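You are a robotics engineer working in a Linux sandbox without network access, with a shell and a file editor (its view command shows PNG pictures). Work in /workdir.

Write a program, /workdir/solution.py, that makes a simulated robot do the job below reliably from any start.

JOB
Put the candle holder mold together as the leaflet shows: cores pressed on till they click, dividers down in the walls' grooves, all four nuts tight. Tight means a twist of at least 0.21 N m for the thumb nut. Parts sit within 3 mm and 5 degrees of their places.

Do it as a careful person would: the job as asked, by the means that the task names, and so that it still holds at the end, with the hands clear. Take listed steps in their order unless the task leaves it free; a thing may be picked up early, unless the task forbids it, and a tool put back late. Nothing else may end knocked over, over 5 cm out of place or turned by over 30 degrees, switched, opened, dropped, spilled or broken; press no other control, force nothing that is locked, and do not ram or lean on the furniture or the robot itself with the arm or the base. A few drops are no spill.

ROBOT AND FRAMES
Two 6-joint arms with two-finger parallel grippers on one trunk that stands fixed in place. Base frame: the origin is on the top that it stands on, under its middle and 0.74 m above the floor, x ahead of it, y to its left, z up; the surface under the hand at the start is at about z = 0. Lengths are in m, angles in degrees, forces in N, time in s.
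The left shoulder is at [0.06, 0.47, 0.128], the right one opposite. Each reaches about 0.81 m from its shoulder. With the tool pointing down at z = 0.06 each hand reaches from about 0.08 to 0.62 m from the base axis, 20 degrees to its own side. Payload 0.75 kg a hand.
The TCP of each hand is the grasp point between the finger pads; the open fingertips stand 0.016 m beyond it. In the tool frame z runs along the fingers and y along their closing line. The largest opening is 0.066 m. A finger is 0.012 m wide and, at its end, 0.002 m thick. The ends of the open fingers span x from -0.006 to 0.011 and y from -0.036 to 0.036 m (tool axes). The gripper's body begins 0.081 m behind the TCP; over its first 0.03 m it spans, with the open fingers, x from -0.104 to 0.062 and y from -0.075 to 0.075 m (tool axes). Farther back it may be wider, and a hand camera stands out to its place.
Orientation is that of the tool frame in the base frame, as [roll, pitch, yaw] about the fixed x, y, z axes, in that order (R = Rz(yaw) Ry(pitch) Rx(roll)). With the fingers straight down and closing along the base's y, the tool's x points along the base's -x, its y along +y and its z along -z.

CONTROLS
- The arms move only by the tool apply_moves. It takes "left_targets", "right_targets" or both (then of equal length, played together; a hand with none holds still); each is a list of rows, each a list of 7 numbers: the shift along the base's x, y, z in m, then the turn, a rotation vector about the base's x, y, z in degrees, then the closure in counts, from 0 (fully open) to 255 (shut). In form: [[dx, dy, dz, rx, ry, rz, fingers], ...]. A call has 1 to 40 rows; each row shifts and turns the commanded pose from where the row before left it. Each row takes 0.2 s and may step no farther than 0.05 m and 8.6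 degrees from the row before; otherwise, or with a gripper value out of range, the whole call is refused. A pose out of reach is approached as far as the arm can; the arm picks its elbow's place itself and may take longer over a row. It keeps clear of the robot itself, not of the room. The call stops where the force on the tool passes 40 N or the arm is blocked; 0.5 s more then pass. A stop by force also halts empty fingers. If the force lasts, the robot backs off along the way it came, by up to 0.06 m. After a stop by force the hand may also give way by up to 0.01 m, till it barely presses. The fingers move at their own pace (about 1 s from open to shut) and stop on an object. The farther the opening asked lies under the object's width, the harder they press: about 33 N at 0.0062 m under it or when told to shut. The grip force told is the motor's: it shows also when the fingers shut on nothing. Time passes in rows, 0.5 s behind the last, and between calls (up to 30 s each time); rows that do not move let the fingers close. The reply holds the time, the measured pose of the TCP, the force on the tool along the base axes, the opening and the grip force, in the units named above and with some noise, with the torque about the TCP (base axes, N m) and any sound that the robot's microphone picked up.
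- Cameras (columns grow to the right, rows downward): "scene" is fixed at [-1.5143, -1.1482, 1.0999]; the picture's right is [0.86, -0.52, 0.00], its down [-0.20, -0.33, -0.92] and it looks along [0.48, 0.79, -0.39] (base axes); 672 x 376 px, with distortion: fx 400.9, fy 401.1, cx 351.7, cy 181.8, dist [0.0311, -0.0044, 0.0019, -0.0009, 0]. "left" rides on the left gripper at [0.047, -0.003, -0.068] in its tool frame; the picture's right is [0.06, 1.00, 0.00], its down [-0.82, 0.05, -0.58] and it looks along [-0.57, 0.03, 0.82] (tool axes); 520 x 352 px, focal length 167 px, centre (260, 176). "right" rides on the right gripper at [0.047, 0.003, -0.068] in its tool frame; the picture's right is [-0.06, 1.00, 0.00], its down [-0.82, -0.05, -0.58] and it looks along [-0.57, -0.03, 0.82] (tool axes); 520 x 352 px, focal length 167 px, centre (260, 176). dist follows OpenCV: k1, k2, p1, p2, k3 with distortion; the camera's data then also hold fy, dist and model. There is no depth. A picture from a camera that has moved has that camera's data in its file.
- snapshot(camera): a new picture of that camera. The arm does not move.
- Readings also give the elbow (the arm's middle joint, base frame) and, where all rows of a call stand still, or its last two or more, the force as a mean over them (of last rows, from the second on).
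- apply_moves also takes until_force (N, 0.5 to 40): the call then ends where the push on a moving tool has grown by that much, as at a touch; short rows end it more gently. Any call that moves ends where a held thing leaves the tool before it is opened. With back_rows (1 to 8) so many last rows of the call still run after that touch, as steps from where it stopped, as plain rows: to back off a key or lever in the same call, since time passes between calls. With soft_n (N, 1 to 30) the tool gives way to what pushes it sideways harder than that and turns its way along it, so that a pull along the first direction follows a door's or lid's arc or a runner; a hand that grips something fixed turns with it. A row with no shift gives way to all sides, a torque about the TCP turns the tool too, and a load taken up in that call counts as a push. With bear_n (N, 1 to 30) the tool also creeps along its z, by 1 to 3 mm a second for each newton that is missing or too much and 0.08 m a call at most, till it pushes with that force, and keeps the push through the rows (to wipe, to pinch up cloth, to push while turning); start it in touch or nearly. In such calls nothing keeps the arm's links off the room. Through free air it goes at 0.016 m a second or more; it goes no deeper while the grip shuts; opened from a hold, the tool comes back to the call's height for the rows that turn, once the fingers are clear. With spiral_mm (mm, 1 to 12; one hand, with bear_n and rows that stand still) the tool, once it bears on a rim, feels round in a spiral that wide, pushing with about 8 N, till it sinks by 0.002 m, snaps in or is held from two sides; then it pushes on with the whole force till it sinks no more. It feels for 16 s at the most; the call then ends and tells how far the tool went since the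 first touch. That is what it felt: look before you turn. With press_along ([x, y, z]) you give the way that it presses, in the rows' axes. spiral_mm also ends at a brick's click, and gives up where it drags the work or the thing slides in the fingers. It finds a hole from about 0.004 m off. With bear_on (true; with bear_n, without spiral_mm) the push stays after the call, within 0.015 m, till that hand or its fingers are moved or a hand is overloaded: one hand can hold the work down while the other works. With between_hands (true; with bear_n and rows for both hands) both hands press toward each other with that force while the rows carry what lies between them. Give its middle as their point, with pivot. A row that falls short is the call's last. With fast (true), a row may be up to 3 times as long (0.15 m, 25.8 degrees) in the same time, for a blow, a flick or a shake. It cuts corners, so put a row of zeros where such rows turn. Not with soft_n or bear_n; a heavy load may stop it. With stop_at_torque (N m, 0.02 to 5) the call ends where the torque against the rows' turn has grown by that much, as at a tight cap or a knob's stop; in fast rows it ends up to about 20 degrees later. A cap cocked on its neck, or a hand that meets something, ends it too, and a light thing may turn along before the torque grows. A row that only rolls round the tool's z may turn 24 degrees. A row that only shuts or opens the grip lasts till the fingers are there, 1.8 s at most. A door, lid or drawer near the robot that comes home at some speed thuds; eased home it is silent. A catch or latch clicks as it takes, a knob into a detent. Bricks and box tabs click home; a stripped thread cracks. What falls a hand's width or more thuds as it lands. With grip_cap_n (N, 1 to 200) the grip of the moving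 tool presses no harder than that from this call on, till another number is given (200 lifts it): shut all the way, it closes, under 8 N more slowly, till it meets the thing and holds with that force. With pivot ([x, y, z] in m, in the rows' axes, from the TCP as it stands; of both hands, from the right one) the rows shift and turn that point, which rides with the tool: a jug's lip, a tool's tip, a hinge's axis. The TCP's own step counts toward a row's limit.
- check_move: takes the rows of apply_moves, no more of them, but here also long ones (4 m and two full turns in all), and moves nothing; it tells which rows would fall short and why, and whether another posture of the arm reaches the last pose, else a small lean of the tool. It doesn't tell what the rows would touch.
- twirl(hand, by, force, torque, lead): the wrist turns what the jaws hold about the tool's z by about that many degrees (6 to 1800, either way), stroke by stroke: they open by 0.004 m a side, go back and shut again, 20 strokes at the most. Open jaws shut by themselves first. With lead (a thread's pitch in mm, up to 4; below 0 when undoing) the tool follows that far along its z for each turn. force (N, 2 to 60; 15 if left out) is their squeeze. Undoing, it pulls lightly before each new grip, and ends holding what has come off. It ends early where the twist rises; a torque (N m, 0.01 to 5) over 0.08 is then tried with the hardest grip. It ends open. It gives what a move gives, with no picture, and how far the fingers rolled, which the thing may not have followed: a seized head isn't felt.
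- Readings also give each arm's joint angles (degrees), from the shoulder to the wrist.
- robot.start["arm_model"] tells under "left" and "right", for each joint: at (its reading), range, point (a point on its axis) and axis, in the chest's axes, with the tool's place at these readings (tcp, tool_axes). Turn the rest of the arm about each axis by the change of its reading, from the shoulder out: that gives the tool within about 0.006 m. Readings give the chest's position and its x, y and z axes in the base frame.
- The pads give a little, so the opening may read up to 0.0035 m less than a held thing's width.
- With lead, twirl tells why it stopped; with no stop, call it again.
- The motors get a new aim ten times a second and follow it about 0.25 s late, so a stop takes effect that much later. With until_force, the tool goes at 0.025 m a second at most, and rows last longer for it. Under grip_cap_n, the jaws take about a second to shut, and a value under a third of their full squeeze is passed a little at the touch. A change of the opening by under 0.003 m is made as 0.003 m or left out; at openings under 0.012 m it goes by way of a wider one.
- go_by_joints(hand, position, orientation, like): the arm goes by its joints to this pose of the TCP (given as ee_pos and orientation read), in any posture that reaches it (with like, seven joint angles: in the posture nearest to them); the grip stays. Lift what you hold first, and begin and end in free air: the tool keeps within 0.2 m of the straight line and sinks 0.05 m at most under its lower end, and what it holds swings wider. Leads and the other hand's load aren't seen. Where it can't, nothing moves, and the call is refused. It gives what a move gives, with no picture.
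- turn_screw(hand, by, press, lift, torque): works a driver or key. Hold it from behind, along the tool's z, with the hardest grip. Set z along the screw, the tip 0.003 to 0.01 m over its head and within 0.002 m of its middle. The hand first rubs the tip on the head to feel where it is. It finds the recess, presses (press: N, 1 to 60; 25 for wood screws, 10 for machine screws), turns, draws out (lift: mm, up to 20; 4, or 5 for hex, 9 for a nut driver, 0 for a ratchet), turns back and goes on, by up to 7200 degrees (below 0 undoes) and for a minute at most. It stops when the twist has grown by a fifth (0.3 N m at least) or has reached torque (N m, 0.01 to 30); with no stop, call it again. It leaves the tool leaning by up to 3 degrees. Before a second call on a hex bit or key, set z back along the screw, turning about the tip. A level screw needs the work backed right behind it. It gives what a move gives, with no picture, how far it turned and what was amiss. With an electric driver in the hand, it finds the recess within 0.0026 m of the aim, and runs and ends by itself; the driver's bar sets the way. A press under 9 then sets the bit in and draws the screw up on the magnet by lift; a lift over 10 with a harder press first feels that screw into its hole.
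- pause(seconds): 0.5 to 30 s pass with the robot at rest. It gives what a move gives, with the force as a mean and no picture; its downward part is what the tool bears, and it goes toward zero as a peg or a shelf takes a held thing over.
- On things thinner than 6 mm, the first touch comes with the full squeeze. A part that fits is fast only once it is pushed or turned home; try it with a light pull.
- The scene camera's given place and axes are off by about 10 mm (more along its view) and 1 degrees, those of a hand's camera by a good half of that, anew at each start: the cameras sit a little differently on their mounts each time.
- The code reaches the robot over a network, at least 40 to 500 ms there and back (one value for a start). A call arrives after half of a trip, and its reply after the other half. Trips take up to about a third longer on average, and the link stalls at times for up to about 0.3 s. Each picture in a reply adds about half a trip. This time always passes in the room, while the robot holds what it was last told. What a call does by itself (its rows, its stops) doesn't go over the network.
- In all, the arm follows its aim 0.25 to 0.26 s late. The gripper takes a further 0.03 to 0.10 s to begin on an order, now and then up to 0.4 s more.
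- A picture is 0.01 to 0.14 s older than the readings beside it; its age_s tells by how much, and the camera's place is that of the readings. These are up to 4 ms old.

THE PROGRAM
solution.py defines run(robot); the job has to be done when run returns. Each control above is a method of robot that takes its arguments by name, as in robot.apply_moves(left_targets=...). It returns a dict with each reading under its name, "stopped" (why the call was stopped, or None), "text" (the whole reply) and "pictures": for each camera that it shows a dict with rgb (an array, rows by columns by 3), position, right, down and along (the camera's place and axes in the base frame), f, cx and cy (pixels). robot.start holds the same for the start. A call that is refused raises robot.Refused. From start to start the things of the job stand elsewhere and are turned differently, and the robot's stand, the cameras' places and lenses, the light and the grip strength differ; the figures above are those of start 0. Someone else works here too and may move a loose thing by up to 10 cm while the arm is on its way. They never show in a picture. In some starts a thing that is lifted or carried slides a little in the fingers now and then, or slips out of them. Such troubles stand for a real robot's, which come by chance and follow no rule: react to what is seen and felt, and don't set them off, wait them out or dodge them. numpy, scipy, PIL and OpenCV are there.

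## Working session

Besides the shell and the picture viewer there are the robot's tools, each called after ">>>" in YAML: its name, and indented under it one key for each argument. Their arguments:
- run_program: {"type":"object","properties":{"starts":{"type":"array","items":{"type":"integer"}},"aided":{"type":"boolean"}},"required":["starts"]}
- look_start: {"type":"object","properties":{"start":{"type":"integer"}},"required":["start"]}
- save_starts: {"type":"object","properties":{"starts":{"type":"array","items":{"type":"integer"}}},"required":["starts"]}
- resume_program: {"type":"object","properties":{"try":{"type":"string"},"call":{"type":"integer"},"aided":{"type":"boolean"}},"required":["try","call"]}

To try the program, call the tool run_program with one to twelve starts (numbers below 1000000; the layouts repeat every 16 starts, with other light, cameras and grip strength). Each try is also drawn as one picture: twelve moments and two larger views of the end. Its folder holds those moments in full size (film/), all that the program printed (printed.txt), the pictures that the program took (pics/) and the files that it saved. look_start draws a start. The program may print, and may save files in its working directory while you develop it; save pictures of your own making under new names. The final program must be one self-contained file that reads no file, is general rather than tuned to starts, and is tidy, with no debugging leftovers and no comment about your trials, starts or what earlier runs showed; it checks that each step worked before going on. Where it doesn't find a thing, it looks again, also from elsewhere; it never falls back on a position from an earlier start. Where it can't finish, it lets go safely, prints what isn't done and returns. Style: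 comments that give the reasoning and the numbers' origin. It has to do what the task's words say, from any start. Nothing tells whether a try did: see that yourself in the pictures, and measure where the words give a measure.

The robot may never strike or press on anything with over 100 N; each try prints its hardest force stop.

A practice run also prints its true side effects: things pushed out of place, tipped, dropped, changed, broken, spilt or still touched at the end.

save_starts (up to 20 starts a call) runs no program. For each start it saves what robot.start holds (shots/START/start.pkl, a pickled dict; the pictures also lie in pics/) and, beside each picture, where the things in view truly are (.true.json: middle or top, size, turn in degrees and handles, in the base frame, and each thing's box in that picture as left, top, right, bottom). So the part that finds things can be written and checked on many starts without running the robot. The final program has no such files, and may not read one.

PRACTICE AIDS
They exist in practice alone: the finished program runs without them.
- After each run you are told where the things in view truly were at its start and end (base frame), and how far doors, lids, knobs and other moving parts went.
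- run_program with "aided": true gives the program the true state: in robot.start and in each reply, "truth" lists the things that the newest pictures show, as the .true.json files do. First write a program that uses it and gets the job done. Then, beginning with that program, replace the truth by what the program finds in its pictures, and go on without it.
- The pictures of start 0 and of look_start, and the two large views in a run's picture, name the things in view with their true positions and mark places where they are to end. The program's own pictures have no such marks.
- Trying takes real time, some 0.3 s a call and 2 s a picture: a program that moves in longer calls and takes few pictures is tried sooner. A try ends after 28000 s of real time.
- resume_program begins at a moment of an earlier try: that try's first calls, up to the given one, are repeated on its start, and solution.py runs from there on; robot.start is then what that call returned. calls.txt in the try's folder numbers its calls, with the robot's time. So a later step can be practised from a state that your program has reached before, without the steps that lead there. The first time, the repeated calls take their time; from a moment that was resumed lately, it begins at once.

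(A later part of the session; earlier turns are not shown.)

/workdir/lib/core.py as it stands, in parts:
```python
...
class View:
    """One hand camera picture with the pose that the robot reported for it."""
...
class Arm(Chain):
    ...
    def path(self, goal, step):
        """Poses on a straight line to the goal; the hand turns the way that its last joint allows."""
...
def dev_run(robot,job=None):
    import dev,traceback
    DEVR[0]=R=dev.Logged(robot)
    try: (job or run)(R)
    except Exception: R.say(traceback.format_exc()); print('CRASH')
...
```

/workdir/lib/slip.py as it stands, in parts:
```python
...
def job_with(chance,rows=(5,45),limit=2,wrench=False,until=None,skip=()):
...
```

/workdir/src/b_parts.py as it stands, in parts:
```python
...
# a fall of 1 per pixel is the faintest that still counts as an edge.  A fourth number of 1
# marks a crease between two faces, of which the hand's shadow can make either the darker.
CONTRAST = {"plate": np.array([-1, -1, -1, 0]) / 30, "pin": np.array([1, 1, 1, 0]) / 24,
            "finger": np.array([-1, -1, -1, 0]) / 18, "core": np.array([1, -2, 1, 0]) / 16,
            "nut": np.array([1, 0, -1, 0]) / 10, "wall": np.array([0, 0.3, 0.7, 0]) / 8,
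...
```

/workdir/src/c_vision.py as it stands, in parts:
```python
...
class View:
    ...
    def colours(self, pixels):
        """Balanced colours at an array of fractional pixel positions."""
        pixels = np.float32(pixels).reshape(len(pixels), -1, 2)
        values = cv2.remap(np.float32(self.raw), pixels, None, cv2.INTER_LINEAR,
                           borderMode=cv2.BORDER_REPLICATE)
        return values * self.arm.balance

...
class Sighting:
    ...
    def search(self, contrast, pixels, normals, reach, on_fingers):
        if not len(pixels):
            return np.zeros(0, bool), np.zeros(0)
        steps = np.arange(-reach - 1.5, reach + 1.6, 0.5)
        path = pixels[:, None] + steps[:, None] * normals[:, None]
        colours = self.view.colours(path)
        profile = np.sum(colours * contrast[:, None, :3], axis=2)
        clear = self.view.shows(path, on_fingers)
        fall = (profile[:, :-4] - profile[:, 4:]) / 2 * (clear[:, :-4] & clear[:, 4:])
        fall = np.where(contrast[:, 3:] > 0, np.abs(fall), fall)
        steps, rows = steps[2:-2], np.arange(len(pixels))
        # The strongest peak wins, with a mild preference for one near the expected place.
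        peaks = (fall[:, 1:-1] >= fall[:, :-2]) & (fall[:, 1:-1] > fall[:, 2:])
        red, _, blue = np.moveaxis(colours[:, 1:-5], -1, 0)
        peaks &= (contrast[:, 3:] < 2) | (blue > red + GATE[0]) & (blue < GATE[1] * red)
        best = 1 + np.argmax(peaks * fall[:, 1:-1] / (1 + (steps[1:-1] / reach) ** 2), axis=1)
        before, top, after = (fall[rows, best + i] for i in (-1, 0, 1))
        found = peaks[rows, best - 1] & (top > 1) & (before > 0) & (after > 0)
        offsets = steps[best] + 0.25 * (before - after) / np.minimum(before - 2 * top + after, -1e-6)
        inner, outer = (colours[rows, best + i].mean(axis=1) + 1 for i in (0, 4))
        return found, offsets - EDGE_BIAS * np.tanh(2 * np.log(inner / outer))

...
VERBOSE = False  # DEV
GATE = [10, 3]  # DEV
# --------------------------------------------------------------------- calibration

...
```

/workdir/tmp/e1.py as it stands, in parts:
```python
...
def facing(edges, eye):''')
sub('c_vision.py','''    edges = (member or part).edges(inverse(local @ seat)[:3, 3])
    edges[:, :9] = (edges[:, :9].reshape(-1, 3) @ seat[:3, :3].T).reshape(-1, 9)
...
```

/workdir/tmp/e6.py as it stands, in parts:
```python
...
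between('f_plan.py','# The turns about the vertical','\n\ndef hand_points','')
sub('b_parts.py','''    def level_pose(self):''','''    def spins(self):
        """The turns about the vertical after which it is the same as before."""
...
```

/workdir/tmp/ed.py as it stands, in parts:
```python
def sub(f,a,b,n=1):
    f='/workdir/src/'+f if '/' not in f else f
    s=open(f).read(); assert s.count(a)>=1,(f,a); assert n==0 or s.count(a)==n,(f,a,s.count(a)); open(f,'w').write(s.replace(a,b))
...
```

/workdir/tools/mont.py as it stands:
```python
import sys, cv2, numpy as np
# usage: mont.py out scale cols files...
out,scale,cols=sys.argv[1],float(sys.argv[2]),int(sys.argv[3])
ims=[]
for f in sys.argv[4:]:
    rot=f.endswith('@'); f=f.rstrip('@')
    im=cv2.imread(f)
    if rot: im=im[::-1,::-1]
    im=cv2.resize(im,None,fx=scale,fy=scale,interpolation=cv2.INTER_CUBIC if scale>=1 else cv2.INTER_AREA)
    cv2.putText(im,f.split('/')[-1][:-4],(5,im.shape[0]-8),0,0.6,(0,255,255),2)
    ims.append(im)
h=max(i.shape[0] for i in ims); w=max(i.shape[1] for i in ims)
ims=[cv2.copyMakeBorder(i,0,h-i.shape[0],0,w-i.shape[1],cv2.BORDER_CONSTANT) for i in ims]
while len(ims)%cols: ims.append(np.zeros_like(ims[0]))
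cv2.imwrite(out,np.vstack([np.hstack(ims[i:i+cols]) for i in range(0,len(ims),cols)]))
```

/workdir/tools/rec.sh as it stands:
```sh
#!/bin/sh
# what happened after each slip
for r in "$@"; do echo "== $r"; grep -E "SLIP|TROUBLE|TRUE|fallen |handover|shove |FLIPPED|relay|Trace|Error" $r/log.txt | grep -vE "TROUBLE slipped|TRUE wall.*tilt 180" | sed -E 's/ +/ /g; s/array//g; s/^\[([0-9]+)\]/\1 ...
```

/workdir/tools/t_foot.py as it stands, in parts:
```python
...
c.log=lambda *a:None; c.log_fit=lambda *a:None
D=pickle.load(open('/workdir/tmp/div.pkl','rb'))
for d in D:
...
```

```bash
cd /workdir && python3 - <<'EOF'
import sys; sys.path.insert(0,'/workdir/tmp')
from ed import *
sub('c_vision.py','''        red, _, blue = np.moveaxis(colours[:, 1:-5], -1, 0)
        peaks &= (contrast[:, 3:] < 2) | (blue > red + GATE[0]) & (blue < GATE[1] * red)
''','''        peaks &= (contrast[:, 3:] < 2) | (colours[:, 1:-5, 2] > colours[:, 1:-5, 0] + 10)
''')
sub('c_vision.py','\nGATE = [10, 3]  # DEV','')
sub('b_parts.py','''# marks a crease between two faces, of which the hand's shadow can make either the darker.
''','''# marks a crease between two faces, of which the hand's shadow can make either the darker.
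# A 2 also asks for a bluish inner side: that tells a divider's foot from the groove behind it.
''')
EOF
sh tools/build.sh; python3 tools/t_foot.py; for x in "027_start75 252" "028_start81 311" "027_start68 142" "028_start78 470"; do set -- $x; echo == $x; awk -F'[][]' -v n=$2 '($2>=n && $2<=n+75)' runs/$1/log.txt | grep -E "plan|landed|seen|sunk|TROUBLE" | sed -E 's/ +/ /g; s/^\[[0-9]+\]//; s/landed divider/\nL/' | tr '\n' '~' | sed 's/~ *~/\n/g; s/~//g' | cut -c1-130 | head -12; done
```

```text
94 max|z| pct [0.6 0.9 1.5 2.5 3.  4.4] >3mm: 6 rms x,z [1.  1.4] mean z 0.38
   020_start0 201 [2, 3, 2, 3, 3, 3, 4, 4, 4, 4, 4, 3, 3, 3]
   020_start53 238 [2, 3]
   027_start68 465 [-1, -3, -3]
   027_start68 486 [-1, -2, -3, -1, 0, -1, 0, -2]
   028_start77 423 [-4, -3, -3, -3, -3]
   028_start83 494 [-3, -2, -2, -2, -2, -3]
== 027_start75 252
 plan divider right direct 2.7 from [ 254.89 -202.22] to [-34.5 0. ] lean -18
L 0 aim [0. 0.] at [-0.57 -0.75] -9.3 seen [-0.64 -0.77] -9.2 sunk 11.5 [-1.14 -0.72] [-1.9 -1.4 5.2] sunk 12.6 [-1.69 -0.9 ] [-3.
L 1 aim [0.19 0.23] at [-0.62 0.44] -7.1 seen [-0.59 -0.12] -7.2 sunk 16.4 [-1.97 0.68] [-2.3 -3.9 -1.1] sunk 12.1 [-0.6 -0.91] [-
L 2 aim [0.28 0.22] at [-1.23 -0.23] -6.1 seen [-1.76 -0.46] -5.2 sunk 17.4 [-1.17 -0.88] [-1.4 -5.5 -1.5] sunk 13.7 [-1.86 -1.08]
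L 3 aim [0.52 0.27] at [-1.11 -0.22] -4.1 seen [-0.64 -0.2 ] -4.5 sunk 18.3 [-1.25 -0.67] [-1.3 -1.5 0.7] sunk 12.2 [-1.38 -0.84] 
L 4 aim [0.31 0.02] at [-1.36 0.44] -4.4 seen [-1.33 0.18] -4.5 sunk 18.5 [-1.26 -0.15] [-0.2 1. 0.7] sunk 13.3 [-2.02 -1.16] [-3.
L 5 aim [1.13 0.71] at [0.69 0.96] -0.7 seen [0.65 0.01] -0.4
L 6 aim [-0.17 0.49] at [0.16 0.7 ] -5.2 seen [-0.25 0.14] -3.8 sunk 17.1 [-0.72 0.65] [-0.4 0.7 -1.7] sunk 12.7 [-1.04 -1.21] [-1
== 028_start81 311
 plan divider left direct 1.3 from [155.86 66.99] to [103.5 0. ] lean 0 room 0.009
L 0 aim [0. 0.] at [ 1.05 -2.53] -1.5 seen [ 1.28 -2.63] -1.9
L 1 aim [-0.51 1.05] at [-1.86 -0.93] -2.2 seen [-2.45 -1.02] -1.9
L 2 aim [0.19 1.34] at [ 0.98 -0.27] -1.6 seen [1.55 0.01] -1.5
L 3 aim [-0.16 1.34] at [ 2.58 -2.14] 0.4 seen [ 2.75 -1.8 ] -0.7
L 4 aim [-0.91 1.42] at [-1.84 -1.15] -2.3 seen [-2.66 -1.25] -1.6
L 5 aim [0.22 2.32] at [-0.71 -0.57] -2.0 seen [-1.32 -0.67] -1.8
L 6 aim [-0.79 2.23] at [-0.36 1.59] -1.9 seen [-0.83 1.58] -1.5
L 7 aim [0.47 1.32] at [-1.02 1.08] -5.1 seen [-0.86 0.55] -5.0 sunk 16.7 [-1.35 0.41] [ 0.4 0.1 -0.4] sunk 1.8 [-0.57 -0.19] [0.4
L 0 aim [0. 0.] at [ 0.3 -1.1] -5.6 seen [-0.32 -0.43] -4.5 sunk 18.2 [-1.41 -0.64] [-0.7 0.6 -0.6] sunk 2.8 [-0.43 0.86] [ 0.7 -0
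== 027_start68 142
 plan divider right direct 1.2 from [ 279.3 -204.24] to [103.5 0. ] lean 10
L 0 aim [0. 0.] at [4.07 3. ] 0.2 seen [3.45 3.66] 1.2
L 1 aim [-0.9 -0.9] at [0.29 2.18] 0.3 seen [-1.18 2.5 ] 1.7
L 2 aim [-0.54 -1.2 ] at [-1.44 1.11] -1.7 seen [-1.87 1.36] -1.0
L 3 aim [-0.21 -1.28] at [1.41 2.2 ] 0.0 seen [0.72 2.52] 1.4
L 4 aim [-0.53 -1.64] at [-0.49 2.21] -0.7 seen [-1.24 2.23] -0.8
L 5 aim [ 0.34 -0.96] at [-1.5 1.11] -2.1 seen [-2.02 0.78] -1.1
L 6 aim [-0.69 -1.15] at [0.08 2.35] -1.2 seen [-0.84 3.46] 0.7
L 7 aim [ 0.57 -1.95] at [-1.54 0.28] -2.3 seen [-1.45 -0.44] -1.9
L 8 aim [ 0.19 -0.64] at [-0.87 1.3 ] -2.3 seen [-1.72 1.12] -1.0
L 9 aim [ 0.04 -2.1 ] at [-0.84 0.32] -0.9 seen [-1.06 1.56] 0.6 TROUBLE the divider does not go into its place
== 028_start78 470
 plan divider right direct 3.8 from [ 302.24 -255.95] to [34.5 0. ] lean 10 room 0.009
L 0 aim [0. 0.] at [-0.04 0.43] -4.8 seen [-1.65 -0.2 ] -2.2
L 1 aim [0.66 0.08] at [1.27 0.01] -5.1 seen [ 0.34 -0.43] -2.9
L 2 aim [0.56 0.2 ] at [ 0.29 -0.42] -6.2 seen [-2.11 -0.79] -3.0
L 3 aim [1.03 0.38] at [3.54 2.19] 0.7 seen [4.45 2.33] 0.1
L 4 aim [-0.03 -0.3 ] at [-0.03 0.14] -4.5 seen [-2.34 -0.1 ] -0.8
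L 5 aim [1.04 0.43] at [ 1.56 -0.76] -8.1 seen [-0.26 -1.09] -4.4 sunk 15.2 [-1.54 -0.25] [-0.1 -0.3 -0.4] sunk 3.3 [ 0.25 -0.68] 
L 0 aim [0. 0.] at [0. 0.24] -7.7 seen [-0.48 0.28] -6.8 sunk 14.2 [-1.25 0.01] [-0.6 -2.7 -0.5] sunk 4.2 [0.66 0.28] [-0.8 -2.2 4
```

```bash
cd /workdir && head -1 runs/028_start80/log.txt; grep -A6 "def seed" lib/drops.py
```

```text
[0] /workdir/runs/028_start80
def seed(R): return np.random.default_rng(int(abs(R.start['right_ee_pos'][0])*1e4+abs(R.start['right_ee_pos'][1])*1e6+R.start['pictures']['left']['rgb'].sum()))
def grab(J,kind):
    t=J.plan(kind,COMING,True)[0]; t.part.put(t.part.pose@upright(0,0,0,t.spin)); h=Hold(J.bench,t.arm,t.part,t.grip); h.pick_up(COMING); return h
def release(h):
    b,a=h.bench,h.arm
    h.follow(); a.set_opening(h.part.size[1]+.02); a.move(raised(a.tool,.05))
def drop(J,kind,where,rng):
```

```bash
cd /workdir && cat >> lib/slip.py <<'EOF'

def overexpose(side,gain):
    """practice only: spoil one camera"""
    init=View.__init__
    def spoilt(v,arm,picture,opening):
        if arm.side==side: picture=dict(picture,rgb=np.uint8(np.clip(picture['rgb']*gain,0,255)))
        init(v,arm,picture,opening)
    View.__init__=spoilt
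def number():
    import os; return int(os.getcwd().split('start')[-1])
EOF
cat > solution.py <<'EOF'
import sys, os; sys.path.insert(0,'/workdir/lib')
import core, slip, drops
def job(R):
    n=slip.number()
    if n in (84,85): slip.overexpose('right',2.2)
    if n in (79,87): slip.overexpose('left',2.2)
    if n in (88,89,90,91): slip.job_with(dict(divider=.7,wall=.7,core=.3,nut=.3),rows=(5,25),limit=2)(R)
    else: core.run(R)
def run(robot): core.dev_run(robot,job)
EOF
```

```text
(no output)
```

>>> run_program:
  starts: [80,1082,79,84,85,87,88,89,90,91]
  aided: true

```text
start 80: the program ran to its end; ended at 1548 s after 728 calls; force stops 0; side effects: none; picture: runs/030_start80/film.png
truly, at the start (base frame, m): mold base plate middle [0.207, -0.013, 0.038], turned 108.0 degrees; grooved mold wall middle [0.295, 0.182, 0.02], turned -177.0 degrees; grooved mold wall middle [0.304, 0.31, 0.02], turned -5.0 degrees; mold divider middle [0.271, -0.255, 0.026], turned -90.0 degrees; mold divider middle [0.307, -0.255, 0.026], turned -90.0 degrees; mold divider middle [0.343, -0.255, 0.026], turned -90.0 degrees; mold divider middle [0.379, -0.255, 0.026], turned -90.0 degrees; round mold core middle [0.41, -0.001, 0.009], turned -30.0 degrees; round mold core middle [0.44, -0.092, 0.009], turned -66.0 degrees; round mold core middle [0.451, -0.343, 0.009], turned 169.0 degrees; thumb nut middle [0.55, -0.283, 0.007], turned 177.0 degrees; thumb nut middle [0.487, -0.197, 0.007], turned 72.0 degrees; thumb nut middle [0.363, -0.325, 0.007], turned 110.0 degrees; poured mosaic piece middle [0.366, 0.456, 0.008], turned -75.0 degrees; poured mosaic piece middle [0.463, 0.456, 0.008], turned -140.0 degrees; poured mosaic piece middle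 [0.367, 0.557, 0.008], turned -50.0 degrees
truly, at the end (base frame, m): mold base plate middle [0.204, -0.011, 0.038], turned 103.0 degrees; grooved mold wall middle [0.245, 0.0, 0.037], turned 103.0 degrees; grooved mold wall middle [0.161, -0.02, 0.037], turned -77.0 degrees; mold divider middle [0.226, -0.112, 0.037], turned -167.0 degrees; mold divider middle [0.195, 0.023, 0.037], turned -167.0 degrees; mold divider middle [0.181, 0.091, 0.037], turned 13.0 degrees; mold divider middle [0.212, -0.044, 0.037], turned -167.0 degrees; round mold core middle [0.188, 0.057, 0.026], turned 84.0 degrees; round mold core middle [0.219, -0.078, 0.026], turned -28.0 degrees; thumb nut middle [0.19, -0.141, 0.064], turned -119.0 degrees; thumb nut middle [0.217, 0.12, 0.064], turned -142.0 degrees; thumb nut middle [0.135, 0.101, 0.064], turned 143.0 degrees; thumb nut middle [0.273, -0.122, 0.064], turned 130.0 degrees; poured mosaic piece middle [0.26, 0.454, 0.008], turned -120.0 degrees; poured mosaic piece middle [0.366, 0.456, 0.008], turned -75.0 degrees; poured mosaic piece middle [0.26, 0.555, 0.008], turned -20.0 degrees
The mold is together, and all four nuts are tight.

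start 1082: the program ran to its end; ended at 1686 s after 759 calls; force stops 0; side effects: none; picture: runs/030_start1082/film.png
truly, at the start (base frame, m): mold base plate middle [0.306, 0.067, 0.038], turned -85.0 degrees; grooved mold wall middle [0.35, 0.276, 0.02], turned -176.0 degrees; grooved mold wall middle [0.314, 0.349, 0.02], turned -170.0 degrees; mold divider middle [0.221, -0.205, 0.026], turned -90.0 degrees; mold divider middle [0.257, -0.205, 0.026], turned -90.0 degrees; mold divider middle [0.293, -0.205, 0.026], turned -90.0 degrees; mold divider middle [0.329, -0.205, 0.026], turned -90.0 degrees; round mold core middle [0.425, 0.168, 0.009], turned -99.0 degrees; round mold core middle [0.426, -0.128, 0.009], turned -151.0 degrees; round mold core middle [0.44, -0.335, 0.009], turned -104.0 degrees; thumb nut middle [0.327, -0.123, 0.007], turned -122.0 degrees; thumb nut middle [0.45, -0.222, 0.007], turned -74.0 degrees; thumb nut middle [0.431, 0.079, 0.007], turned 165.0 degrees; thumb nut middle [0.377, -0.311, 0.007], turned 177.0 degrees; leaflet middle [0.584, 0.03, 0.133], turned -90.0 degrees; large mixing cup middle [0.62, -0.36, 0.054], turned -86.0 degrees
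truly, at the end (base frame, m): mold base plate middle [0.285, 0.069, 0.038], turned -83.0 degrees; grooved mold wall middle [0.243, 0.064, 0.037], turned -83.0 degrees; grooved mold wall middle [0.328, 0.075, 0.037], turned 97.0 degrees; mold divider middle [0.298, -0.033, 0.037], turned -173.0 degrees; mold divider middle [0.282, 0.104, 0.037], turned 7.0 degrees; mold divider middle [0.273, 0.172, 0.037], turned 7.0 degrees; mold divider middle [0.289, 0.035, 0.037], turned 7.0 degrees; round mold core middle [0.277, 0.138, 0.026], turned -68.0 degrees; thumb nut middle [0.259, -0.059, 0.064], turned -97.0 degrees; thumb nut middle [0.312, 0.197, 0.064], turned -178.0 degrees; thumb nut middle [0.227, 0.187, 0.064], turned -157.0 degrees; thumb nut middle [0.343, -0.049, 0.064], turned -137.0 degrees; poured mosaic piece middle [0.21, 0.504, 0.008], turned -120.0 degrees; poured mosaic piece middle [0.316, 0.506, 0.008], turned -75.0 degrees; poured mosaic piece middle [0.413, 0.506, 0.008], turned -140.0 degrees; poured mosaic piece middle [0.21, 0.605, 0.008], turned -20.0 degrees
The mold is together, and all four nuts are tight.

start 79: the program ran to its end; ended at 1579 s after 500 calls; force stops 0; side effects: none; picture: runs/030_start79/film.png
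truly, at the start (base frame, m): mold base plate middle [0.34, 0.03, 0.038], turned -90.0 degrees; grooved mold wall middle [0.276, 0.254, 0.02], turned 165.0 degrees; grooved mold wall middle [0.514, 0.36, 0.02], turned -7.0 degrees; mold divider middle [0.271, -0.205, 0.026], turned -90.0 degrees; mold divider middle [0.307, -0.205, 0.026], turned -90.0 degrees; mold divider middle [0.343, -0.205, 0.026], turned -90.0 degrees; mold divider middle [0.379, -0.205, 0.026], turned -90.0 degrees; round mold core middle [0.467, -0.05, 0.009], turned 86.0 degrees; round mold core middle [0.454, 0.138, 0.009], turned -52.0 degrees; round mold core middle [0.22, 0.068, 0.009], turned -146.0 degrees; thumb nut middle [0.102, -0.126, 0.007], turned 128.0 degrees; thumb nut middle [0.55, -0.258, 0.007], turned 38.0 degrees; thumb nut middle [0.305, -0.374, 0.007], turned 97.0 degrees; thumb nut middle [0.208, -0.102, 0.007], turned -100.0 degrees; leaflet middle [0.615, 0.082, 0.133], turned -90.0 degrees; large mixing cup middle [0.62, -0.44, 0.054], turned 131.0 degrees
truly, at the end (base frame, m): mold base plate middle [0.268, -0.057, 0.045], turned 170.0 degrees; grooved mold wall middle [0.276, 0.254, 0.02], turned 165.0 degrees; grooved mold wall middle [0.514, 0.36, 0.02], turned -7.0 degrees; mold divider middle [0.27, -0.204, 0.026], turned -90.0 degrees; mold divider middle [0.307, -0.205, 0.026], turned -90.0 degrees; mold divider middle [0.343, -0.205, 0.026], turned -90.0 degrees; mold divider middle [0.379, -0.205, 0.026], turned -90.0 degrees; round mold core middle [0.502, -0.028, 0.009], turned 67.0 degrees; round mold core middle [0.454, 0.138, 0.009], turned -52.0 degrees; round mold core middle [0.336, -0.069, 0.031], turned 74.0 degrees; thumb nut middle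 [-0.001, -0.192, 0.007], turned 131.0 degrees; thumb nut middle [0.305, -0.374, 0.007], turned 97.0 degrees; poured mosaic piece middle [0.26, 0.504, 0.008], turned -120.0 degrees; poured mosaic piece middle [0.26, 0.605, 0.008], turned -20.0 degrees; poured mosaic piece middle [0.367, 0.607, 0.008], turned -50.0 degrees; poured mosaic piece middle [0.463, 0.506, 0.008], turned -140.0 degrees
Not done: 3 core(s) not fitted, 2 wall(s) not fitted, 4 divider(s) not fitted, 4 nut(s) not fitted.  Last trouble: the mold is not where it was.

start 84: the program ran to its end; ended at 1511 s after 509 calls; force stops 0; side effects: none; picture: runs/030_start84/film.png
truly, at the start (base frame, m): mold base plate middle [0.226, 0.068, 0.038], turned -11.0 degrees; grooved mold wall middle [0.332, 0.239, 0.02], turned -159.0 degrees; grooved mold wall middle [0.452, 0.377, 0.02], turned -169.0 degrees; mold divider middle [0.271, -0.205, 0.026], turned -90.0 degrees; mold divider middle [0.307, -0.205, 0.026], turned -90.0 degrees; mold divider middle [0.343, -0.205, 0.026], turned -90.0 degrees; mold divider middle [0.379, -0.205, 0.026], turned -90.0 degrees; round mold core middle [0.42, -0.149, 0.009], turned 88.0 degrees; round mold core middle [0.476, 0.093, 0.009], turned 35.0 degrees; round mold core middle [0.242, -0.118, 0.009], turned 0.0 degrees; thumb nut middle [0.141, -0.24, 0.007], turned 79.0 degrees; thumb nut middle [0.514, -0.233, 0.007], turned -30.0 degrees; thumb nut middle [0.399, -0.308, 0.007], turned -117.0 degrees; thumb nut middle [0.408, -0.401, 0.007], turned -21.0 degrees; large mixing cup middle [0.62, -0.44, 0.054], turned 131.0 degrees; leaflet middle [0.64, 0.028, 0.133], turned -92.0 degrees
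truly, at the end (base frame, m): mold base plate middle [0.234, 0.132, 0.038], turned -75.0 degrees; grooved mold wall middle [0.465, 0.364, 0.02], turned 151.0 degrees; grooved mold wall middle [0.47, 0.42, 0.02], turned 165.0 degrees; mold divider middle [0.271, -0.205, 0.026], turned -90.0 degrees; mold divider middle [0.307, -0.205, 0.026], turned -90.0 degrees; mold divider middle [0.343, -0.205, 0.026], turned -90.0 degrees; mold divider middle [0.379, -0.205, 0.026], turned -90.0 degrees; round mold core middle [0.252, 0.065, 0.026], turned 177.0 degrees; round mold core middle [0.234, 0.132, 0.026], turned 99.0 degrees; round mold core middle [0.217, 0.198, 0.026], turned -147.0 degrees; thumb nut middle [0.141, -0.24, 0.007], turned 79.0 degrees; thumb nut middle [0.514, -0.233, 0.007], turned -30.0 degrees; thumb nut middle [0.399, -0.308, 0.007], turned -117.0 degrees; thumb nut middle [0.408, -0.401, 0.007], turned -21.0 degrees; poured mosaic piece middle [0.26, 0.504, 0.008], turned -120.0 degrees; poured mosaic piece middle [0.366, 0.506, 0.008], turned -75.0 degrees
Not done: 1 core(s) not fitted, 2 wall(s) not fitted, 4 divider(s) not fitted, 4 nut(s) not fitted.  Last trouble: the mold is not where it was.

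start 85: the program ran to its end; ended at 3448 s after 1459 calls; force stops 0; side effects: none; picture: runs/030_start85/film.png
truly, at the start (base frame, m): mold base plate middle [0.33, -0.01, 0.038], turned -91.0 degrees; grooved mold wall middle [0.358, 0.218, 0.02], turned -177.0 degrees; grooved mold wall middle [0.413, 0.314, 0.02], turned -174.0 degrees; mold divider middle [0.271, -0.255, 0.026], turned -90.0 degrees; mold divider middle [0.307, -0.255, 0.026], turned -90.0 degrees; mold divider middle [0.343, -0.255, 0.026], turned -90.0 degrees; mold divider middle [0.379, -0.255, 0.026], turned -90.0 degrees; round mold core middle [0.469, 0.078, 0.009], turned 5.0 degrees; round mold core middle [0.476, 0.012, 0.009], turned -31.0 degrees; round mold core middle [0.484, 0.154, 0.009], turned -160.0 degrees; thumb nut middle [0.33, -0.365, 0.007], turned -37.0 degrees; thumb nut middle [0.47, -0.227, 0.007], turned -17.0 degrees; thumb nut middle [0.418, -0.395, 0.007], turned 80.0 degrees; thumb nut middle [0.185, -0.058, 0.007], turned 51.0 degrees; leaflet middle [0.638, -0.059, 0.133], turned -91.0 degrees
truly, at the end (base frame, m): mold base plate middle [0.317, -0.009, 0.038], turned -91.0 degrees; grooved mold wall middle [0.359, -0.01, 0.037], turned 88.0 degrees; grooved mold wall middle [0.274, -0.008, 0.037], turned -91.0 degrees; mold divider middle [0.317, 0.026, 0.037], turned -1.0 degrees; mold divider middle [0.319, 0.094, 0.037], turned -1.0 degrees; mold divider middle [0.316, -0.043, 0.037], turned 179.0 degrees; mold divider middle [0.314, -0.112, 0.037], turned 179.0 degrees; round mold core middle [0.318, 0.06, 0.026], turned 91.0 degrees; round mold core middle [0.315, -0.078, 0.026], turned -104.0 degrees;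 round mold core middle [0.317, -0.009, 0.026], turned 69.0 degrees; thumb nut middle [0.356, -0.134, 0.064], turned 11.0 degrees; thumb nut middle [0.271, -0.132, 0.064], turned 30.0 degrees; thumb nut middle [0.277, 0.116, 0.064], turned -126.0 degrees; thumb nut middle [0.362, 0.114, 0.064], turned 110.0 degrees; poured mosaic piece middle [0.26, 0.454, 0.008], turned -120.0 degrees; poured mosaic piece middle [0.366, 0.456, 0.008], turned -75.0 degrees
The mold is together, and all four nuts are tight.

start 87: the program ran to its end; ended at 2063 s after 889 calls; force stops 0; side effects: none; picture: runs/030_start87/film.png
truly, at the start (base frame, m): mold base plate middle [0.364, -0.036, 0.038], turned -99.0 degrees; grooved mold wall middle [0.231, 0.154, 0.02], turned -2.0 degrees; grooved mold wall middle [0.525, 0.297, 0.02], turned -169.0 degrees; mold divider middle [0.271, -0.255, 0.026], turned -90.0 degrees; mold divider middle [0.307, -0.255, 0.026], turned -90.0 degrees; mold divider middle [0.343, -0.255, 0.026], turned -90.0 degrees; mold divider middle [0.379, -0.255, 0.026], turned -90.0 degrees; round mold core middle [0.214, -0.099, 0.009], turned -179.0 degrees; round mold core middle [0.498, 0.21, 0.009], turned -63.0 degrees; round mold core middle [0.106, -0.089, 0.009], turned 163.0 degrees; thumb nut middle [0.493, 0.094, 0.007], turned 158.0 degrees; thumb nut middle [0.486, -0.219, 0.007], turned 45.0 degrees; thumb nut middle [0.166, -0.365, 0.007], turned 138.0 degrees; thumb nut middle [0.357, -0.386, 0.007], turned 121.0 degrees; poured mosaic piece middle [0.366, 0.456, 0.008], turned -75.0 degrees; poured mosaic piece middle [0.463, 0.456, 0.008], turned -140.0 degrees
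truly, at the end (base frame, m): mold base plate middle [0.343, -0.025, 0.038], turned -93.0 degrees; grooved mold wall middle [0.3, -0.023, 0.037], turned -93.0 degrees; grooved mold wall middle [0.386, -0.027, 0.037], turned 87.0 degrees; mold divider middle [0.339, -0.128, 0.037], turned 177.0 degrees; mold divider middle [0.35, 0.078, 0.037], turned -3.0 degrees; mold divider middle [0.346, 0.009, 0.037], turned -3.0 degrees; mold divider middle [0.341, -0.059, 0.037], turned 177.0 degrees; round mold core middle [0.34, -0.094, 0.026], turned -179.0 degrees; round mold core middle [0.347, 0.044, 0.026], turned 24.0 degrees; round mold core middle [0.343, -0.025, 0.026], turned 132.0 degrees; thumb nut middle [0.308, 0.101, 0.064], turned -156.0 degrees; thumb nut middle [0.392, 0.096, 0.064], turned 110.0 degrees; thumb nut middle [0.294, -0.147, 0.064], turned 103.0 degrees; thumb nut middle [0.379, -0.151, 0.064], turned 166.0 degrees; poured mosaic piece middle [0.26, 0.454, 0.008], turned -120.0 degrees; poured mosaic piece middle [0.366, 0.456, 0.008], turned -75.0 degrees
The mold is together, and all four nuts are tight.

start 88: the program ran to its end; ended at 2116 s after 849 calls; force stops 0; side effects: none; picture: runs/030_start88/film.png
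truly, at the start (base frame, m): mold base plate middle [0.19, 0.069, 0.038], turned -90.0 degrees; grooved mold wall middle [0.458, 0.238, 0.02], turned 0.0 degrees; grooved mold wall middle [0.251, 0.317, 0.02], turned -166.0 degrees; mold divider middle [0.221, -0.205, 0.026], turned -90.0 degrees; mold divider middle [0.257, -0.205, 0.026], turned -90.0 degrees; mold divider middle [0.293, -0.205, 0.026], turned -90.0 degrees; mold divider middle [0.329, -0.205, 0.026], turned -90.0 degrees; round mold core middle [0.376, -0.015, 0.009], turned -74.0 degrees; round mold core middle [0.145, -0.174, 0.009], turned 143.0 degrees; round mold core middle [0.378, 0.052, 0.009], turned -79.0 degrees; thumb nut middle [0.36, -0.116, 0.007], turned 68.0 degrees; thumb nut middle [0.384, -0.253, 0.007], turned -163.0 degrees; thumb nut middle [0.325, -0.296, 0.007], turned 44.0 degrees; thumb nut middle [0.401, -0.171, 0.007], turned -120.0 degrees; leaflet middle [0.569, -0.021, 0.133], turned -94.0 degrees
truly, at the end (base frame, m): mold base plate middle [0.19, 0.069, 0.038], turned -90.0 degrees; grooved mold wall middle [0.147, 0.068, 0.037], turned -90.0 degrees; grooved mold wall middle [0.233, 0.069, 0.037], turned 90.0 degrees; mold divider middle [0.189, -0.035, 0.037], turned 0.0 degrees; mold divider middle [0.19, 0.103, 0.037], turned 0.0 degrees; mold divider middle [0.191, 0.171, 0.037], turned -180.0 degrees; mold divider middle [0.19, 0.035, 0.037], turned -180.0 degrees; round mold core middle [0.19, 0.069, 0.026], turned 26.0 degrees; round mold core middle [0.19, 0.0, 0.026], turned 134.0 degrees; round mold core middle [0.19, 0.138, 0.026], turned -96.0 degrees; thumb nut middle [0.147, 0.193, 0.071], turned 149.0 degrees; thumb nut middle [0.232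, 0.193, 0.071], turned 122.0 degrees; thumb nut middle [0.148, -0.055, 0.071], turned 105.0 degrees; thumb nut middle [0.233, -0.055, 0.071], turned -101.0 degrees; poured mosaic piece middle [0.316, 0.506, 0.008], turned -75.0 degrees; poured mosaic piece middle [0.413, 0.506, 0.008], turned -140.0 degrees
The mold is together, and all four nuts are tight.

start 89: the program ran to its end; ended at 2204 s after 870 calls; force stops 0; side effects: none; picture: runs/030_start89/film.png
truly, at the start (base frame, m): mold base plate middle [0.319, -0.002, 0.038], turned -84.0 degrees; grooved mold wall middle [0.287, 0.289, 0.02], turned -180.0 degrees; grooved mold wall middle [0.369, 0.391, 0.02], turned 178.0 degrees; mold divider middle [0.221, -0.205, 0.026], turned -90.0 degrees; mold divider middle [0.257, -0.205, 0.026], turned -90.0 degrees; mold divider middle [0.293, -0.205, 0.026], turned -90.0 degrees; mold divider middle [0.329, -0.205, 0.026], turned -90.0 degrees; round mold core middle [0.433, 0.225, 0.009], turned -140.0 degrees; round mold core middle [0.393, -0.219, 0.009], turned 148.0 degrees; round mold core middle [0.442, -0.104, 0.009], turned 46.0 degrees; thumb nut middle [0.292, -0.351, 0.007], turned 90.0 degrees; thumb nut middle [0.1, -0.076, 0.007], turned 176.0 degrees; thumb nut middle [0.4, -0.309, 0.007], turned -26.0 degrees; leaflet middle [0.584, 0.03, 0.133], turned -90.0 degrees; large mixing cup middle [0.57, -0.44, 0.054], turned 131.0 degrees; large mixing cup middle [0.62, -0.36, 0.054], turned -86.0 degrees
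truly, at the end (base frame, m): mold base plate middle [0.318, -0.005, 0.038], turned -84.0 degrees; grooved mold wall middle [0.36, -0.002, 0.037], turned 96.0 degrees; grooved mold wall middle [0.275, -0.011, 0.037], turned -84.0 degrees; mold divider middle [0.314, 0.029, 0.037], turned -174.0 degrees; mold divider middle [0.328, -0.11, 0.037], turned -174.0 degrees; mold divider middle [0.293, -0.205, 0.026], turned -90.0 degrees; mold divider middle [0.313, -0.072, 0.038], turned -84.0 degrees; round mold core middle [0.311, 0.063, 0.026], turned -80.0 degrees; round mold core middle [0.318, -0.005, 0.026], turned -81.0 degrees; thumb nut middle [0.292, -0.351, 0.007], turned 90.0 degrees; thumb nut middle [0.1, -0.076, 0.007], turned 176.0 degrees; thumb nut middle [0.147, -0.304, 0.007], turned 68.0 degrees; thumb nut middle [0.4, -0.309, 0.007], turned -26.0 degrees; poured mosaic piece middle [0.21, 0.504, 0.008], turned -120.0 degrees; poured mosaic piece middle [0.316, 0.506, 0.008], turned -75.0 degrees; poured mosaic piece middle [0.21, 0.605, 0.008], turned -20.0 degrees
Not done: 2 divider(s) not fitted, 4 nut(s) not fitted.  Last trouble: the right arm stopped: stopped in row 6 (right hand): the force on the tool changed by as much as was asked; the commanded pose now lies on the row's line, as far along as the tool got.

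start 90: the program ran to its end; ended at 1995 s after 764 calls; force stops 0; side effects: none; picture: runs/030_start90/film.png
truly, at the start (base frame, m): mold base plate middle [0.306, 0.067, 0.038], turned -85.0 degrees; grooved mold wall middle [0.35, 0.276, 0.02], turned -176.0 degrees; grooved mold wall middle [0.314, 0.349, 0.02], turned -170.0 degrees; mold divider middle [0.221, -0.205, 0.026], turned -90.0 degrees; mold divider middle [0.257, -0.205, 0.026], turned -90.0 degrees; mold divider middle [0.293, -0.205, 0.026], turned -90.0 degrees; mold divider middle [0.329, -0.205, 0.026], turned -90.0 degrees; round mold core middle [0.425, 0.168, 0.009], turned -99.0 degrees; round mold core middle [0.426, -0.128, 0.009], turned -151.0 degrees; round mold core middle [0.44, -0.335, 0.009], turned -104.0 degrees; thumb nut middle [0.327, -0.123, 0.007], turned -122.0 degrees; thumb nut middle [0.45, -0.222, 0.007], turned -74.0 degrees; thumb nut middle [0.431, 0.079, 0.007], turned 165.0 degrees; thumb nut middle [0.377, -0.311, 0.007], turned 177.0 degrees; leaflet middle [0.584, 0.03, 0.133], turned -90.0 degrees; large mixing cup middle [0.62, -0.36, 0.054], turned -86.0 degrees
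truly, at the end (base frame, m): mold base plate middle [0.304, 0.063, 0.038], turned -85.0 degrees; grooved mold wall middle [0.261, 0.059, 0.037], turned -85.0 degrees; grooved mold wall middle [0.347, 0.067, 0.037], turned 95.0 degrees; mold divider middle [0.307, 0.029, 0.037], turned 5.0 degrees; mold divider middle [0.301, 0.097, 0.037], turned 5.0 degrees; mold divider middle [0.297, 0.167, 0.037], turned 5.0 degrees; mold divider middle [0.313, -0.04, 0.037], turned -175.0 degrees; round mold core middle [0.304, 0.063, 0.026], turned -66.0 degrees; round mold core middle [0.31, -0.005, 0.026], turned 147.0 degrees; round mold core middle [0.298, 0.132, 0.026], turned -70.0 degrees; thumb nut middle [0.357, -0.056, 0.071], turned -114.0 degrees; thumb nut middle [0.45, -0.222, 0.007], turned -74.0 degrees; thumb nut middle [0.279, 0.155, 0.046], turned -175.0 degrees; thumb nut middle [0.272, -0.064, 0.071], turned -114.0 degrees; poured mosaic piece middle [0.21, 0.504, 0.008], turned -120.0 degrees; poured mosaic piece middle [0.316, 0.506, 0.008], turned -75.0 degrees
Not done: 2 nut(s) not fitted.  Last trouble: the fingers did not close on the nut.

start 91: the program ran to its end; ended at 1771 s after 689 calls; force stops 0; side effects: none; picture: runs/030_start91/film.png
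truly, at the start (base frame, m): mold base plate middle [0.31, 0.082, 0.038], turned 96.0 degrees; grooved mold wall middle [0.414, 0.112, 0.02], turned 90.0 degrees; grooved mold wall middle [0.207, 0.287, 0.02], turned -172.0 degrees; mold divider middle [0.221, -0.205, 0.026], turned -90.0 degrees; mold divider middle [0.257, -0.205, 0.026], turned -90.0 degrees; mold divider middle [0.293, -0.205, 0.026], turned -90.0 degrees; mold divider middle [0.329, -0.205, 0.026], turned -90.0 degrees; round mold core middle [0.299, 0.389, 0.009], turned 120.0 degrees; round mold core middle [0.165, -0.006, 0.009], turned 136.0 degrees; round mold core middle [0.368, -0.147, 0.009], turned 1.0 degrees; thumb nut middle [0.064, -0.122, 0.007], turned 139.0 degrees; thumb nut middle [0.454, -0.167, 0.007], turned -131.0 degrees; thumb nut middle [0.335, -0.305, 0.007], turned 114.0 degrees; thumb nut middle [0.164, -0.238, 0.007], turned 172.0 degrees; poured mosaic piece middle [0.413, 0.506, 0.008], turned -140.0 degrees; poured mosaic piece middle [0.316, 0.506, 0.008], turned -75.0 degrees
truly, at the end (base frame, m): 
The mold is together, and all four nuts are tight.
```

```bash
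cd /workdir; cat > tools/plate.sh <<'EOF'
#!/bin/sh
# where the true plate moved, with the plans and troubles
grep -E "est-truth|plan |TROUBLE" $1/log.txt | sed -E 's/ +/ /g' | awk '/est-truth/{i=index($0,"plate [0"); s=substr($0,i+6); gsub(/[][,]/,"",s); split(s,a," "); d=sqrt((a[1]-x)^2+(a[2]-y)^2)*1000; if(d>2.5||(a[4]-w)^2>3){printf "%s MOVED %.0fmm %.0fdeg | ",$1,d,a[4]-w; x=a[1];y=a[2];w=a[4]}; next} /plan/{printf "%s %s%s | ",$1,$3,toupper(substr($4,1,1)); next} {printf "%s | ",substr($0,1,60)} END{print ""}'
EOF
for s in 79 84 1082 87 85 80; do echo "== $s"; sh tools/plate.sh runs/030_start$s | cut -c1-1100; done
```

```text
== 79
[50] coreL | [58] MOVED 341mm -90deg | [70] TROUBLE the core has not stayed in its place | [118] coreL | [127] MOVED 33mm 28deg | [127] TROUBLE the mold is not where it was | [183] coreL | [191] TROUBLE the left arm stopped: stopped in row 30 (left  | [240] coreL | [250] MOVED 301mm -83deg | [250] TROUBLE the mold is not where it was | [312] coreR | [321] MOVED 82mm 322deg | [321] TROUBLE the mold is not where it was | [405] coreR | [414] MOVED 210mm -281deg | [414] TROUBLE the mold is not where it was | [486] coreR | [494] MOVED 96mm 10deg | [494] TROUBLE the mold is not where it was | 
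== 84
[50] coreL | [59] MOVED 236mm -11deg | [71] coreR | [92] coreR | [114] TROUBLE the core has not stayed in its place | [162] coreL | [171] MOVED 29mm -24deg | [171] TROUBLE the mold is not where it was | [235] coreL | [245] MOVED 191mm 192deg | [245] TROUBLE the mold is not where it was | [298] coreL | [307] MOVED 39mm -101deg | [307] TROUBLE the mold is not where it was | [360] coreL | [369] MOVED 100mm -169deg | [369] TROUBLE the mold is not where it was | [433] coreL | [442] MOVED 123mm -7deg | [442] TROUBLE the mold is not where it was | [495] coreL | [503] MOVED 174mm -23deg | [503] TROUBLE the mold is not where it was | 
== 1082
[50] coreL | [59] MOVED 313mm -85deg | [71] coreR | [92] coreR | [117] wallL | [171] wallL | [194] dividerR | [216] dividerR | [238] dividerR | [252] dividerL | [274] dividerR | [290] dividerL | [312] nutR | [394] MOVED 5mm -1deg | [419] nutR | [523] MOVED 4mm -2deg | [523] nutL | [616] MOVED 7mm 2deg | [637] nutR | [653] nutL | [715] MOVED 3mm 1deg | [737] MOVED 6mm 2deg | 
== 87
[50] coreR | [58] MOVED 366mm -99deg | [70] coreR | [91] TROUBLE no core is in sight that a hand could bring to  | [118] coreL | [148] wallL | [193] wallL | [230] dividerR | [258] dividerR | [284] dividerR | [310] dividerR | [325] dividerL | [354] TROUBLE the divider has not stayed in its place | [389] dividerL | [413] nutR | [527] nutR | [565] MOVED 3mm 0deg | [630] nutL | [687] MOVED 3mm -1deg | [714] TROUBLE the mold is not where it was | [744] MOVED 9mm 3deg | [773] nutR | [857] MOVED 8mm 4deg | 
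== 85
[50] coreL | [54] TROUBLE the core is not where it was | [98] coreL | [108] MOVED 330mm -91deg | [120] coreL | [152] coreL | [176] wallL | [197] wallL | [220] dividerR | [242] dividerR | [265] dividerR | [293] TROUBLE the divider has not stayed in its place | [360] dividerL | [383] dividerR | [398] dividerL | [420] nutR | [438] TROUBLE the nut has not stayed in its place | [486] nutR | [504] TROUBLE the nut has not stayed in its place | [552] nutR | [570] TROUBLE the nut has not stayed in its place | [629] shoveN | [629] shoveN | [629] TROUBLE no nut is in sight that a hand could bring to  | [666] nutR | [674] MOVED 3mm 0deg | [683] nutR | [690] nutR | [701] nutL | [715] TROUBLE the right arm stopped: stopped in row 40 (righ | [764] nutL | [781] nutL | [788] nutL | [800] nutR | [815] TROUBLE the left arm stopped: stopped in row 25 (left  | [886] nutL | [943] MOVED 3mm 0deg | [992] nutR | [1031] MOVED 3mm 1deg | [1103] TROUBLE no nut is in sight that a hand could bring to | [1131] nutR | [1193] MOVED 3mm -1deg | [1240] nutR | [1259] nutL | [1266] nutL | [1277] nutR | [1298] nutL | [13
== 80
[50] coreR | [58] MOVED 207mm 108deg | [70] coreR | [90] coreR | [116] wallL | [145] wallL | [168] dividerR | [195] dividerR | [216] dividerR | [237] dividerR | [258] nutR | [338] MOVED 3mm -2deg | [367] nutR | [474] MOVED 3mm -1deg | [474] nutR | [521] TROUBLE the mold is not where it was | [561] MOVED 4mm -2deg | [618] nutR | 
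```

```bash
cd /workdir && W=1500 sh tools/rec.sh runs/030_start89 runs/030_start90 | sed -E 's/[0-9]+ TRUE divider \[[^]]*0.037\] tilt 180[^|]*\| //g' | cut -c1-1500; grep -E "plan|TROUBLE|at (left|right)|shut|again|fallen" runs/030_start90/log.txt | tail -22 | cut -c1-150; ls runs/030_start89 | tail -8 | tr '\n' ' '; ls runs/030_start90 | tail -6 | tr '\n' ' '
```

```text
== runs/030_start89

57 SLIP core 18 of 24 [337. -92. 97.] | 98 fallen core (False, ([337.48, -91.29, 30.13]), 12, -1) | 98 TRUE core [0.335, -0.089, 0.03] tilt 13 yaw -177.0 | 
189 SLIP wall 14 of 32 [312. 206. 95.] | 220 TRUE core [0.327, -0.071, 0.026] tilt 0 yaw 138.0 | 223 T: the wall is not where it was | 250 TRUE core [0.327, -0.071, 0.026] tilt 0 yaw 138.0 | 
283 SLIP divider 23 of 27 [ 334. -106. 100.] | 324 fallen divider (True, ([ 384.59, -181.64, 3.71]), 3, 138) | 324 TRUE divider [0.382, -0.18, 0.003] tilt 90 yaw -42.0 | 324 TRUE divider [0.327, -0.205, 0.026] tilt 10 yaw -90.0 | 324 TRUE core [0.327, -0.071, 0.026] tilt 0 yaw 138.0 | 331 HO | 
404 SLIP divider 18 of 27 [326. -89. 99.] | 445 fallen divider (True, ([329.98, -66.44, 39.19]), 1, -84) | 445 TRUE divider [0.327, -0.065, 0.038] tilt 90 yaw -84.0 | 445 TRUE core [0.327, -0.071, 0.026] tilt 0 yaw 138.0 | 445 plan shove divider ('right', ([323.99, -11.26, 53.69]), ([326.32, -32.7 , 53.69])) | 477 TRUE divider [0.326, -0.068, 0.038] tilt 90 yaw -84.0 | 477 TRUE core [0.327, -0.071, 0.026] tilt 0 yaw 138.0 | 477 plan shove divider None | 477 T: no divider is in sight that a hand could bring to its place | 513 fallen divider (True, ([328.47, -69.67, 39.49]), 1, 96) | 513 TRUE divider [0.326, -0.068, 0.038] tilt 90 yaw -84.0 | 513 TRUE core [0.327, -0.071, 0.026] tilt 0 yaw 138.0 | 513 plan shove divider None | 513 T: no divider is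 in sight that a hand could bring to its place | 550 fallen divider (True, ([328.42, -69.28, 39.39]), 3, 96) | 550 TRUE divider [0.326, -0.068, 0.038] tilt 90 yaw -84.0 | 550 TRUE core [0.327, -0.071, 0.026] tilt 0 yaw 138.0 | 550 plan shove divider ('right', ([322.46, -14.09, 53.89]), ([324.78, -35.53, 53.89])) | 582 TRUE divider [0.324, -0.068, 0.038] tilt 90 yaw -84.0 | 582 TRUE core [0.327, -0.071, 0.026] tilt 0 yaw 138.0 | 582 plan shove divider None | 582 T: no divider is in sight that a hand could bring to its place | 618 fallen divider (True, ([327.36, -69.83, 39.48]), 1, 96) | 618 TRUE divider [0.324, -0.068, 0.038] tilt 90 yaw -84.0 | 618 TRUE core [0.327, -0.071, 0.026] tilt 0 yaw 138.0 | 618 plan shove divider ('left', ([33
== runs/030_start90

155 SLIP wall 13 of 31 [319. 283. 95.] | 196 fallen wall (False, ([315.63, 275.67, 59.8 ]), 0, 157) | 196 TRUE wall [0.317, 0.273, 0.06] tilt 0 yaw 156.0 | 
277 SLIP divider 9 of 28 [ 233. -182. 99.] | 318 fallen divider (False, ([ 234.72, -183.27, 37.87]), 3, 100) | 318 TRUE wall [0.346, 0.068, 0.037] tilt 0 yaw 95.0 | 318 TRUE divider [0.232, -0.184, 0.038] tilt 0 yaw -81.0 | 339 plan divider right relay 6.2 from [ 295.04 -202.93] to [155. -0.] lean 0 room 0.009 | 
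346 SLIP divider 6 of 33 [ 295. -203. 88.] | 377 TRUE wall [0.347, 0.068, 0.037] tilt 0 yaw 95.0 | 377 TRUE divider [0.307, 0.031, 0.037] tilt 0 yaw 5.0 | 377 plan divider right relay 6.2 from [ 259.17 -203.58] to [155. -0.] lean 0 room 0.009 | 413 plan divider right relay 4.8 from [ 294.97 -203.57] to [155. -0.] lean 0 room 0.009 | 
493 SLIP nut 20 of 27 [283. 164. 96.] | 534 fallen nut (True, ([284.97, 158.07, 49.31]), 5, -174) | 534 TRUE wall [0.347, 0.068, 0.037] tilt 0 yaw 95.0 | 534 TRUE divider [0.307, 0.03, 0.037] tilt 0 yaw 5.0 | 534 TRUE nut [0.286, 0.156, 0.049] tilt 85 yaw -172.0 | 541 T: the fingers did not close on the nut | 579 fallen nut (True, ([285.12, 157.5 , 49.83]), 5, -174) | 579 TRUE wall [0.347, 0.067, 0.037] tilt 0 yaw 95.0 | 579 TRUE divider [0.307, 0.029, 0.037] tilt 0 yaw 5.0 | 579 TRUE nut [0.286, 0.156, 0.049] tilt 88 yaw -174.0 | 585 T: the fingers did not close on the nut | 623 fallen nut (True, ([285.14, 157.97, 48.44]), 1, -174) | 623 TRUE wall [0.347, 0.067, 0.037] tilt 0 yaw 95.0 | 623 TRUE divider [0.307, 0.029, 0.037] tilt 0 yaw 5.0 | 623 TRUE nut [0.286, 0.156, 0.049] tilt 87 yaw -173.0 | 629 T: the fingers did not close on the nut | 667 fallen nut (True, ([284.58, 157.44, 49.68]), 3, -174) | 667 TRUE wall [0.347, 0.067, 0.037] tilt 0 yaw 95.0 | 667 TRUE divider [0.307, 0.029, 0.037] tilt 0 yaw 5.0 | 667 TRUE nut [0.285, 0.156, 0.049] tilt 88 yaw -173.0 | 673 T: the fingers did not close on the nut | 711 fallen nut (True, ([278.09, 157.08, 46.64]), 2, -174) | 711 TRUE wall [0.347, 0.067, 0.037] tilt 0 yaw 95.0 | 711 TRUE divider [0.307, 0.029, 0.037] tilt 0 yaw 5.0 | 711 TRUE nut [0.279, 0.155, 0.047] tilt 89 yaw -173.0 | 718 T: the fingers did not close on the nut | 756 fallen nut (True, ([277.94, 157.32, 46.37]), 11, -173) | 756 TRUE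 wall [0.347, 0.067, 0.037] tilt
[585] TROUBLE the fingers did not close on the nut
[623] fallen nut (True, array([285.14, 157.97,  48.44]), 1, -174)
[623] plan nut left direct 4.1 from [284.92 157.95] to [284.92 157.95] lean 0 room 0.009
[628]    at left tcp [287.4  159.33  64.22] err [ 0.06 -1.33 -0.24] F [ 0.8 -0.5 -0.2] op 32.0 t 1607.5
[629]    shut left tcp [287.09 160.43  64.23] err [ 0.37 -2.43 -0.25] F [-0.8  2.1 -0.1] op 19.4 t 1613.4
[629] TROUBLE the fingers did not close on the nut
[667] fallen nut (True, array([284.58, 157.44,  49.68]), 3, -174)
[667] plan nut left direct 3.8 from [284.46 156.74] to [284.46 156.74] lean 0 room 0.009
[672]    at left tcp [286.62 158.02  66.1 ] err [-0.21  0.12 -1.57] F [ 0.3  0.4 -0.5] op 32.0 t 1732.1
[673]    shut left tcp [287.1  160.53  65.72] err [-0.69 -2.39 -1.19] F [1.2 0.9 0.4] op 19.1 t 1738.1
[673] TROUBLE the fingers did not close on the nut
[711] fallen nut (True, array([278.09, 157.08,  46.64]), 2, -174)
[711] plan nut left direct 6.6 from [277.58 157.04] to [277.58 157.04] lean 0 room 0.009
[716]    at left tcp [277.02 154.81  60.89] err [0.09 1.97 0.67] F [-0.2 -1.6 -0.3] op 32.0 t 1855.7
[717]    again left tcp [276.71 156.31  62.38] err [ 0.4   0.48 -0.82] F [ 0.3 -0.5  1. ] op 32.0 t 1857.4
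[718]    shut left tcp [276.19 158.01  62.39] err [ 0.91 -1.22 -0.83] F [-0.4  0.4  0.6] op 19.4 t 1863.4
[718] TROUBLE the fingers did not close on the nut
[756] fallen nut (True, array([277.94, 157.32,  46.37]), 11, -173)
[756] plan nut left direct 4.4 from [275.34 157.48] to [275.34 157.48] lean 0 room 0.009
[761]    at left tcp [278.7  155.97  62.03] err [-0.06  0.98 -0.96] F [-0.6 -0.1 -0.4] op 32.0 t 1978.5
[762]    shut left tcp [279.28 157.97  62.44] err [-0.64 -1.02 -1.37] F [-2.1  2.6 -0.6] op 19.4 t 1984.4
[762] TROUBLE the fingers did not close on the nut
v0396_done.jpg v0400_above.jpg v0450_shoved.jpg v0555_shoved.jpg v0624_shoved.jpg v0666_shoved.jpg v0786_shoved.jpg v0828_shoved.jpg v0537_above.jpg v0582_above.jpg v0626_above.jpg v0670_above.jpg v0714_above.jpg v0759_above.jpg 
```

```bash
cd /workdir && python3 tools/mont.py tmp/a.png 0.7 2 runs/030_start89/v0450_shoved.jpg runs/030_start89/v0666_shoved.jpg runs/030_start90/v0537_above.jpg runs/030_start90/v0759_above.jpg
```

```text
(no output)
```

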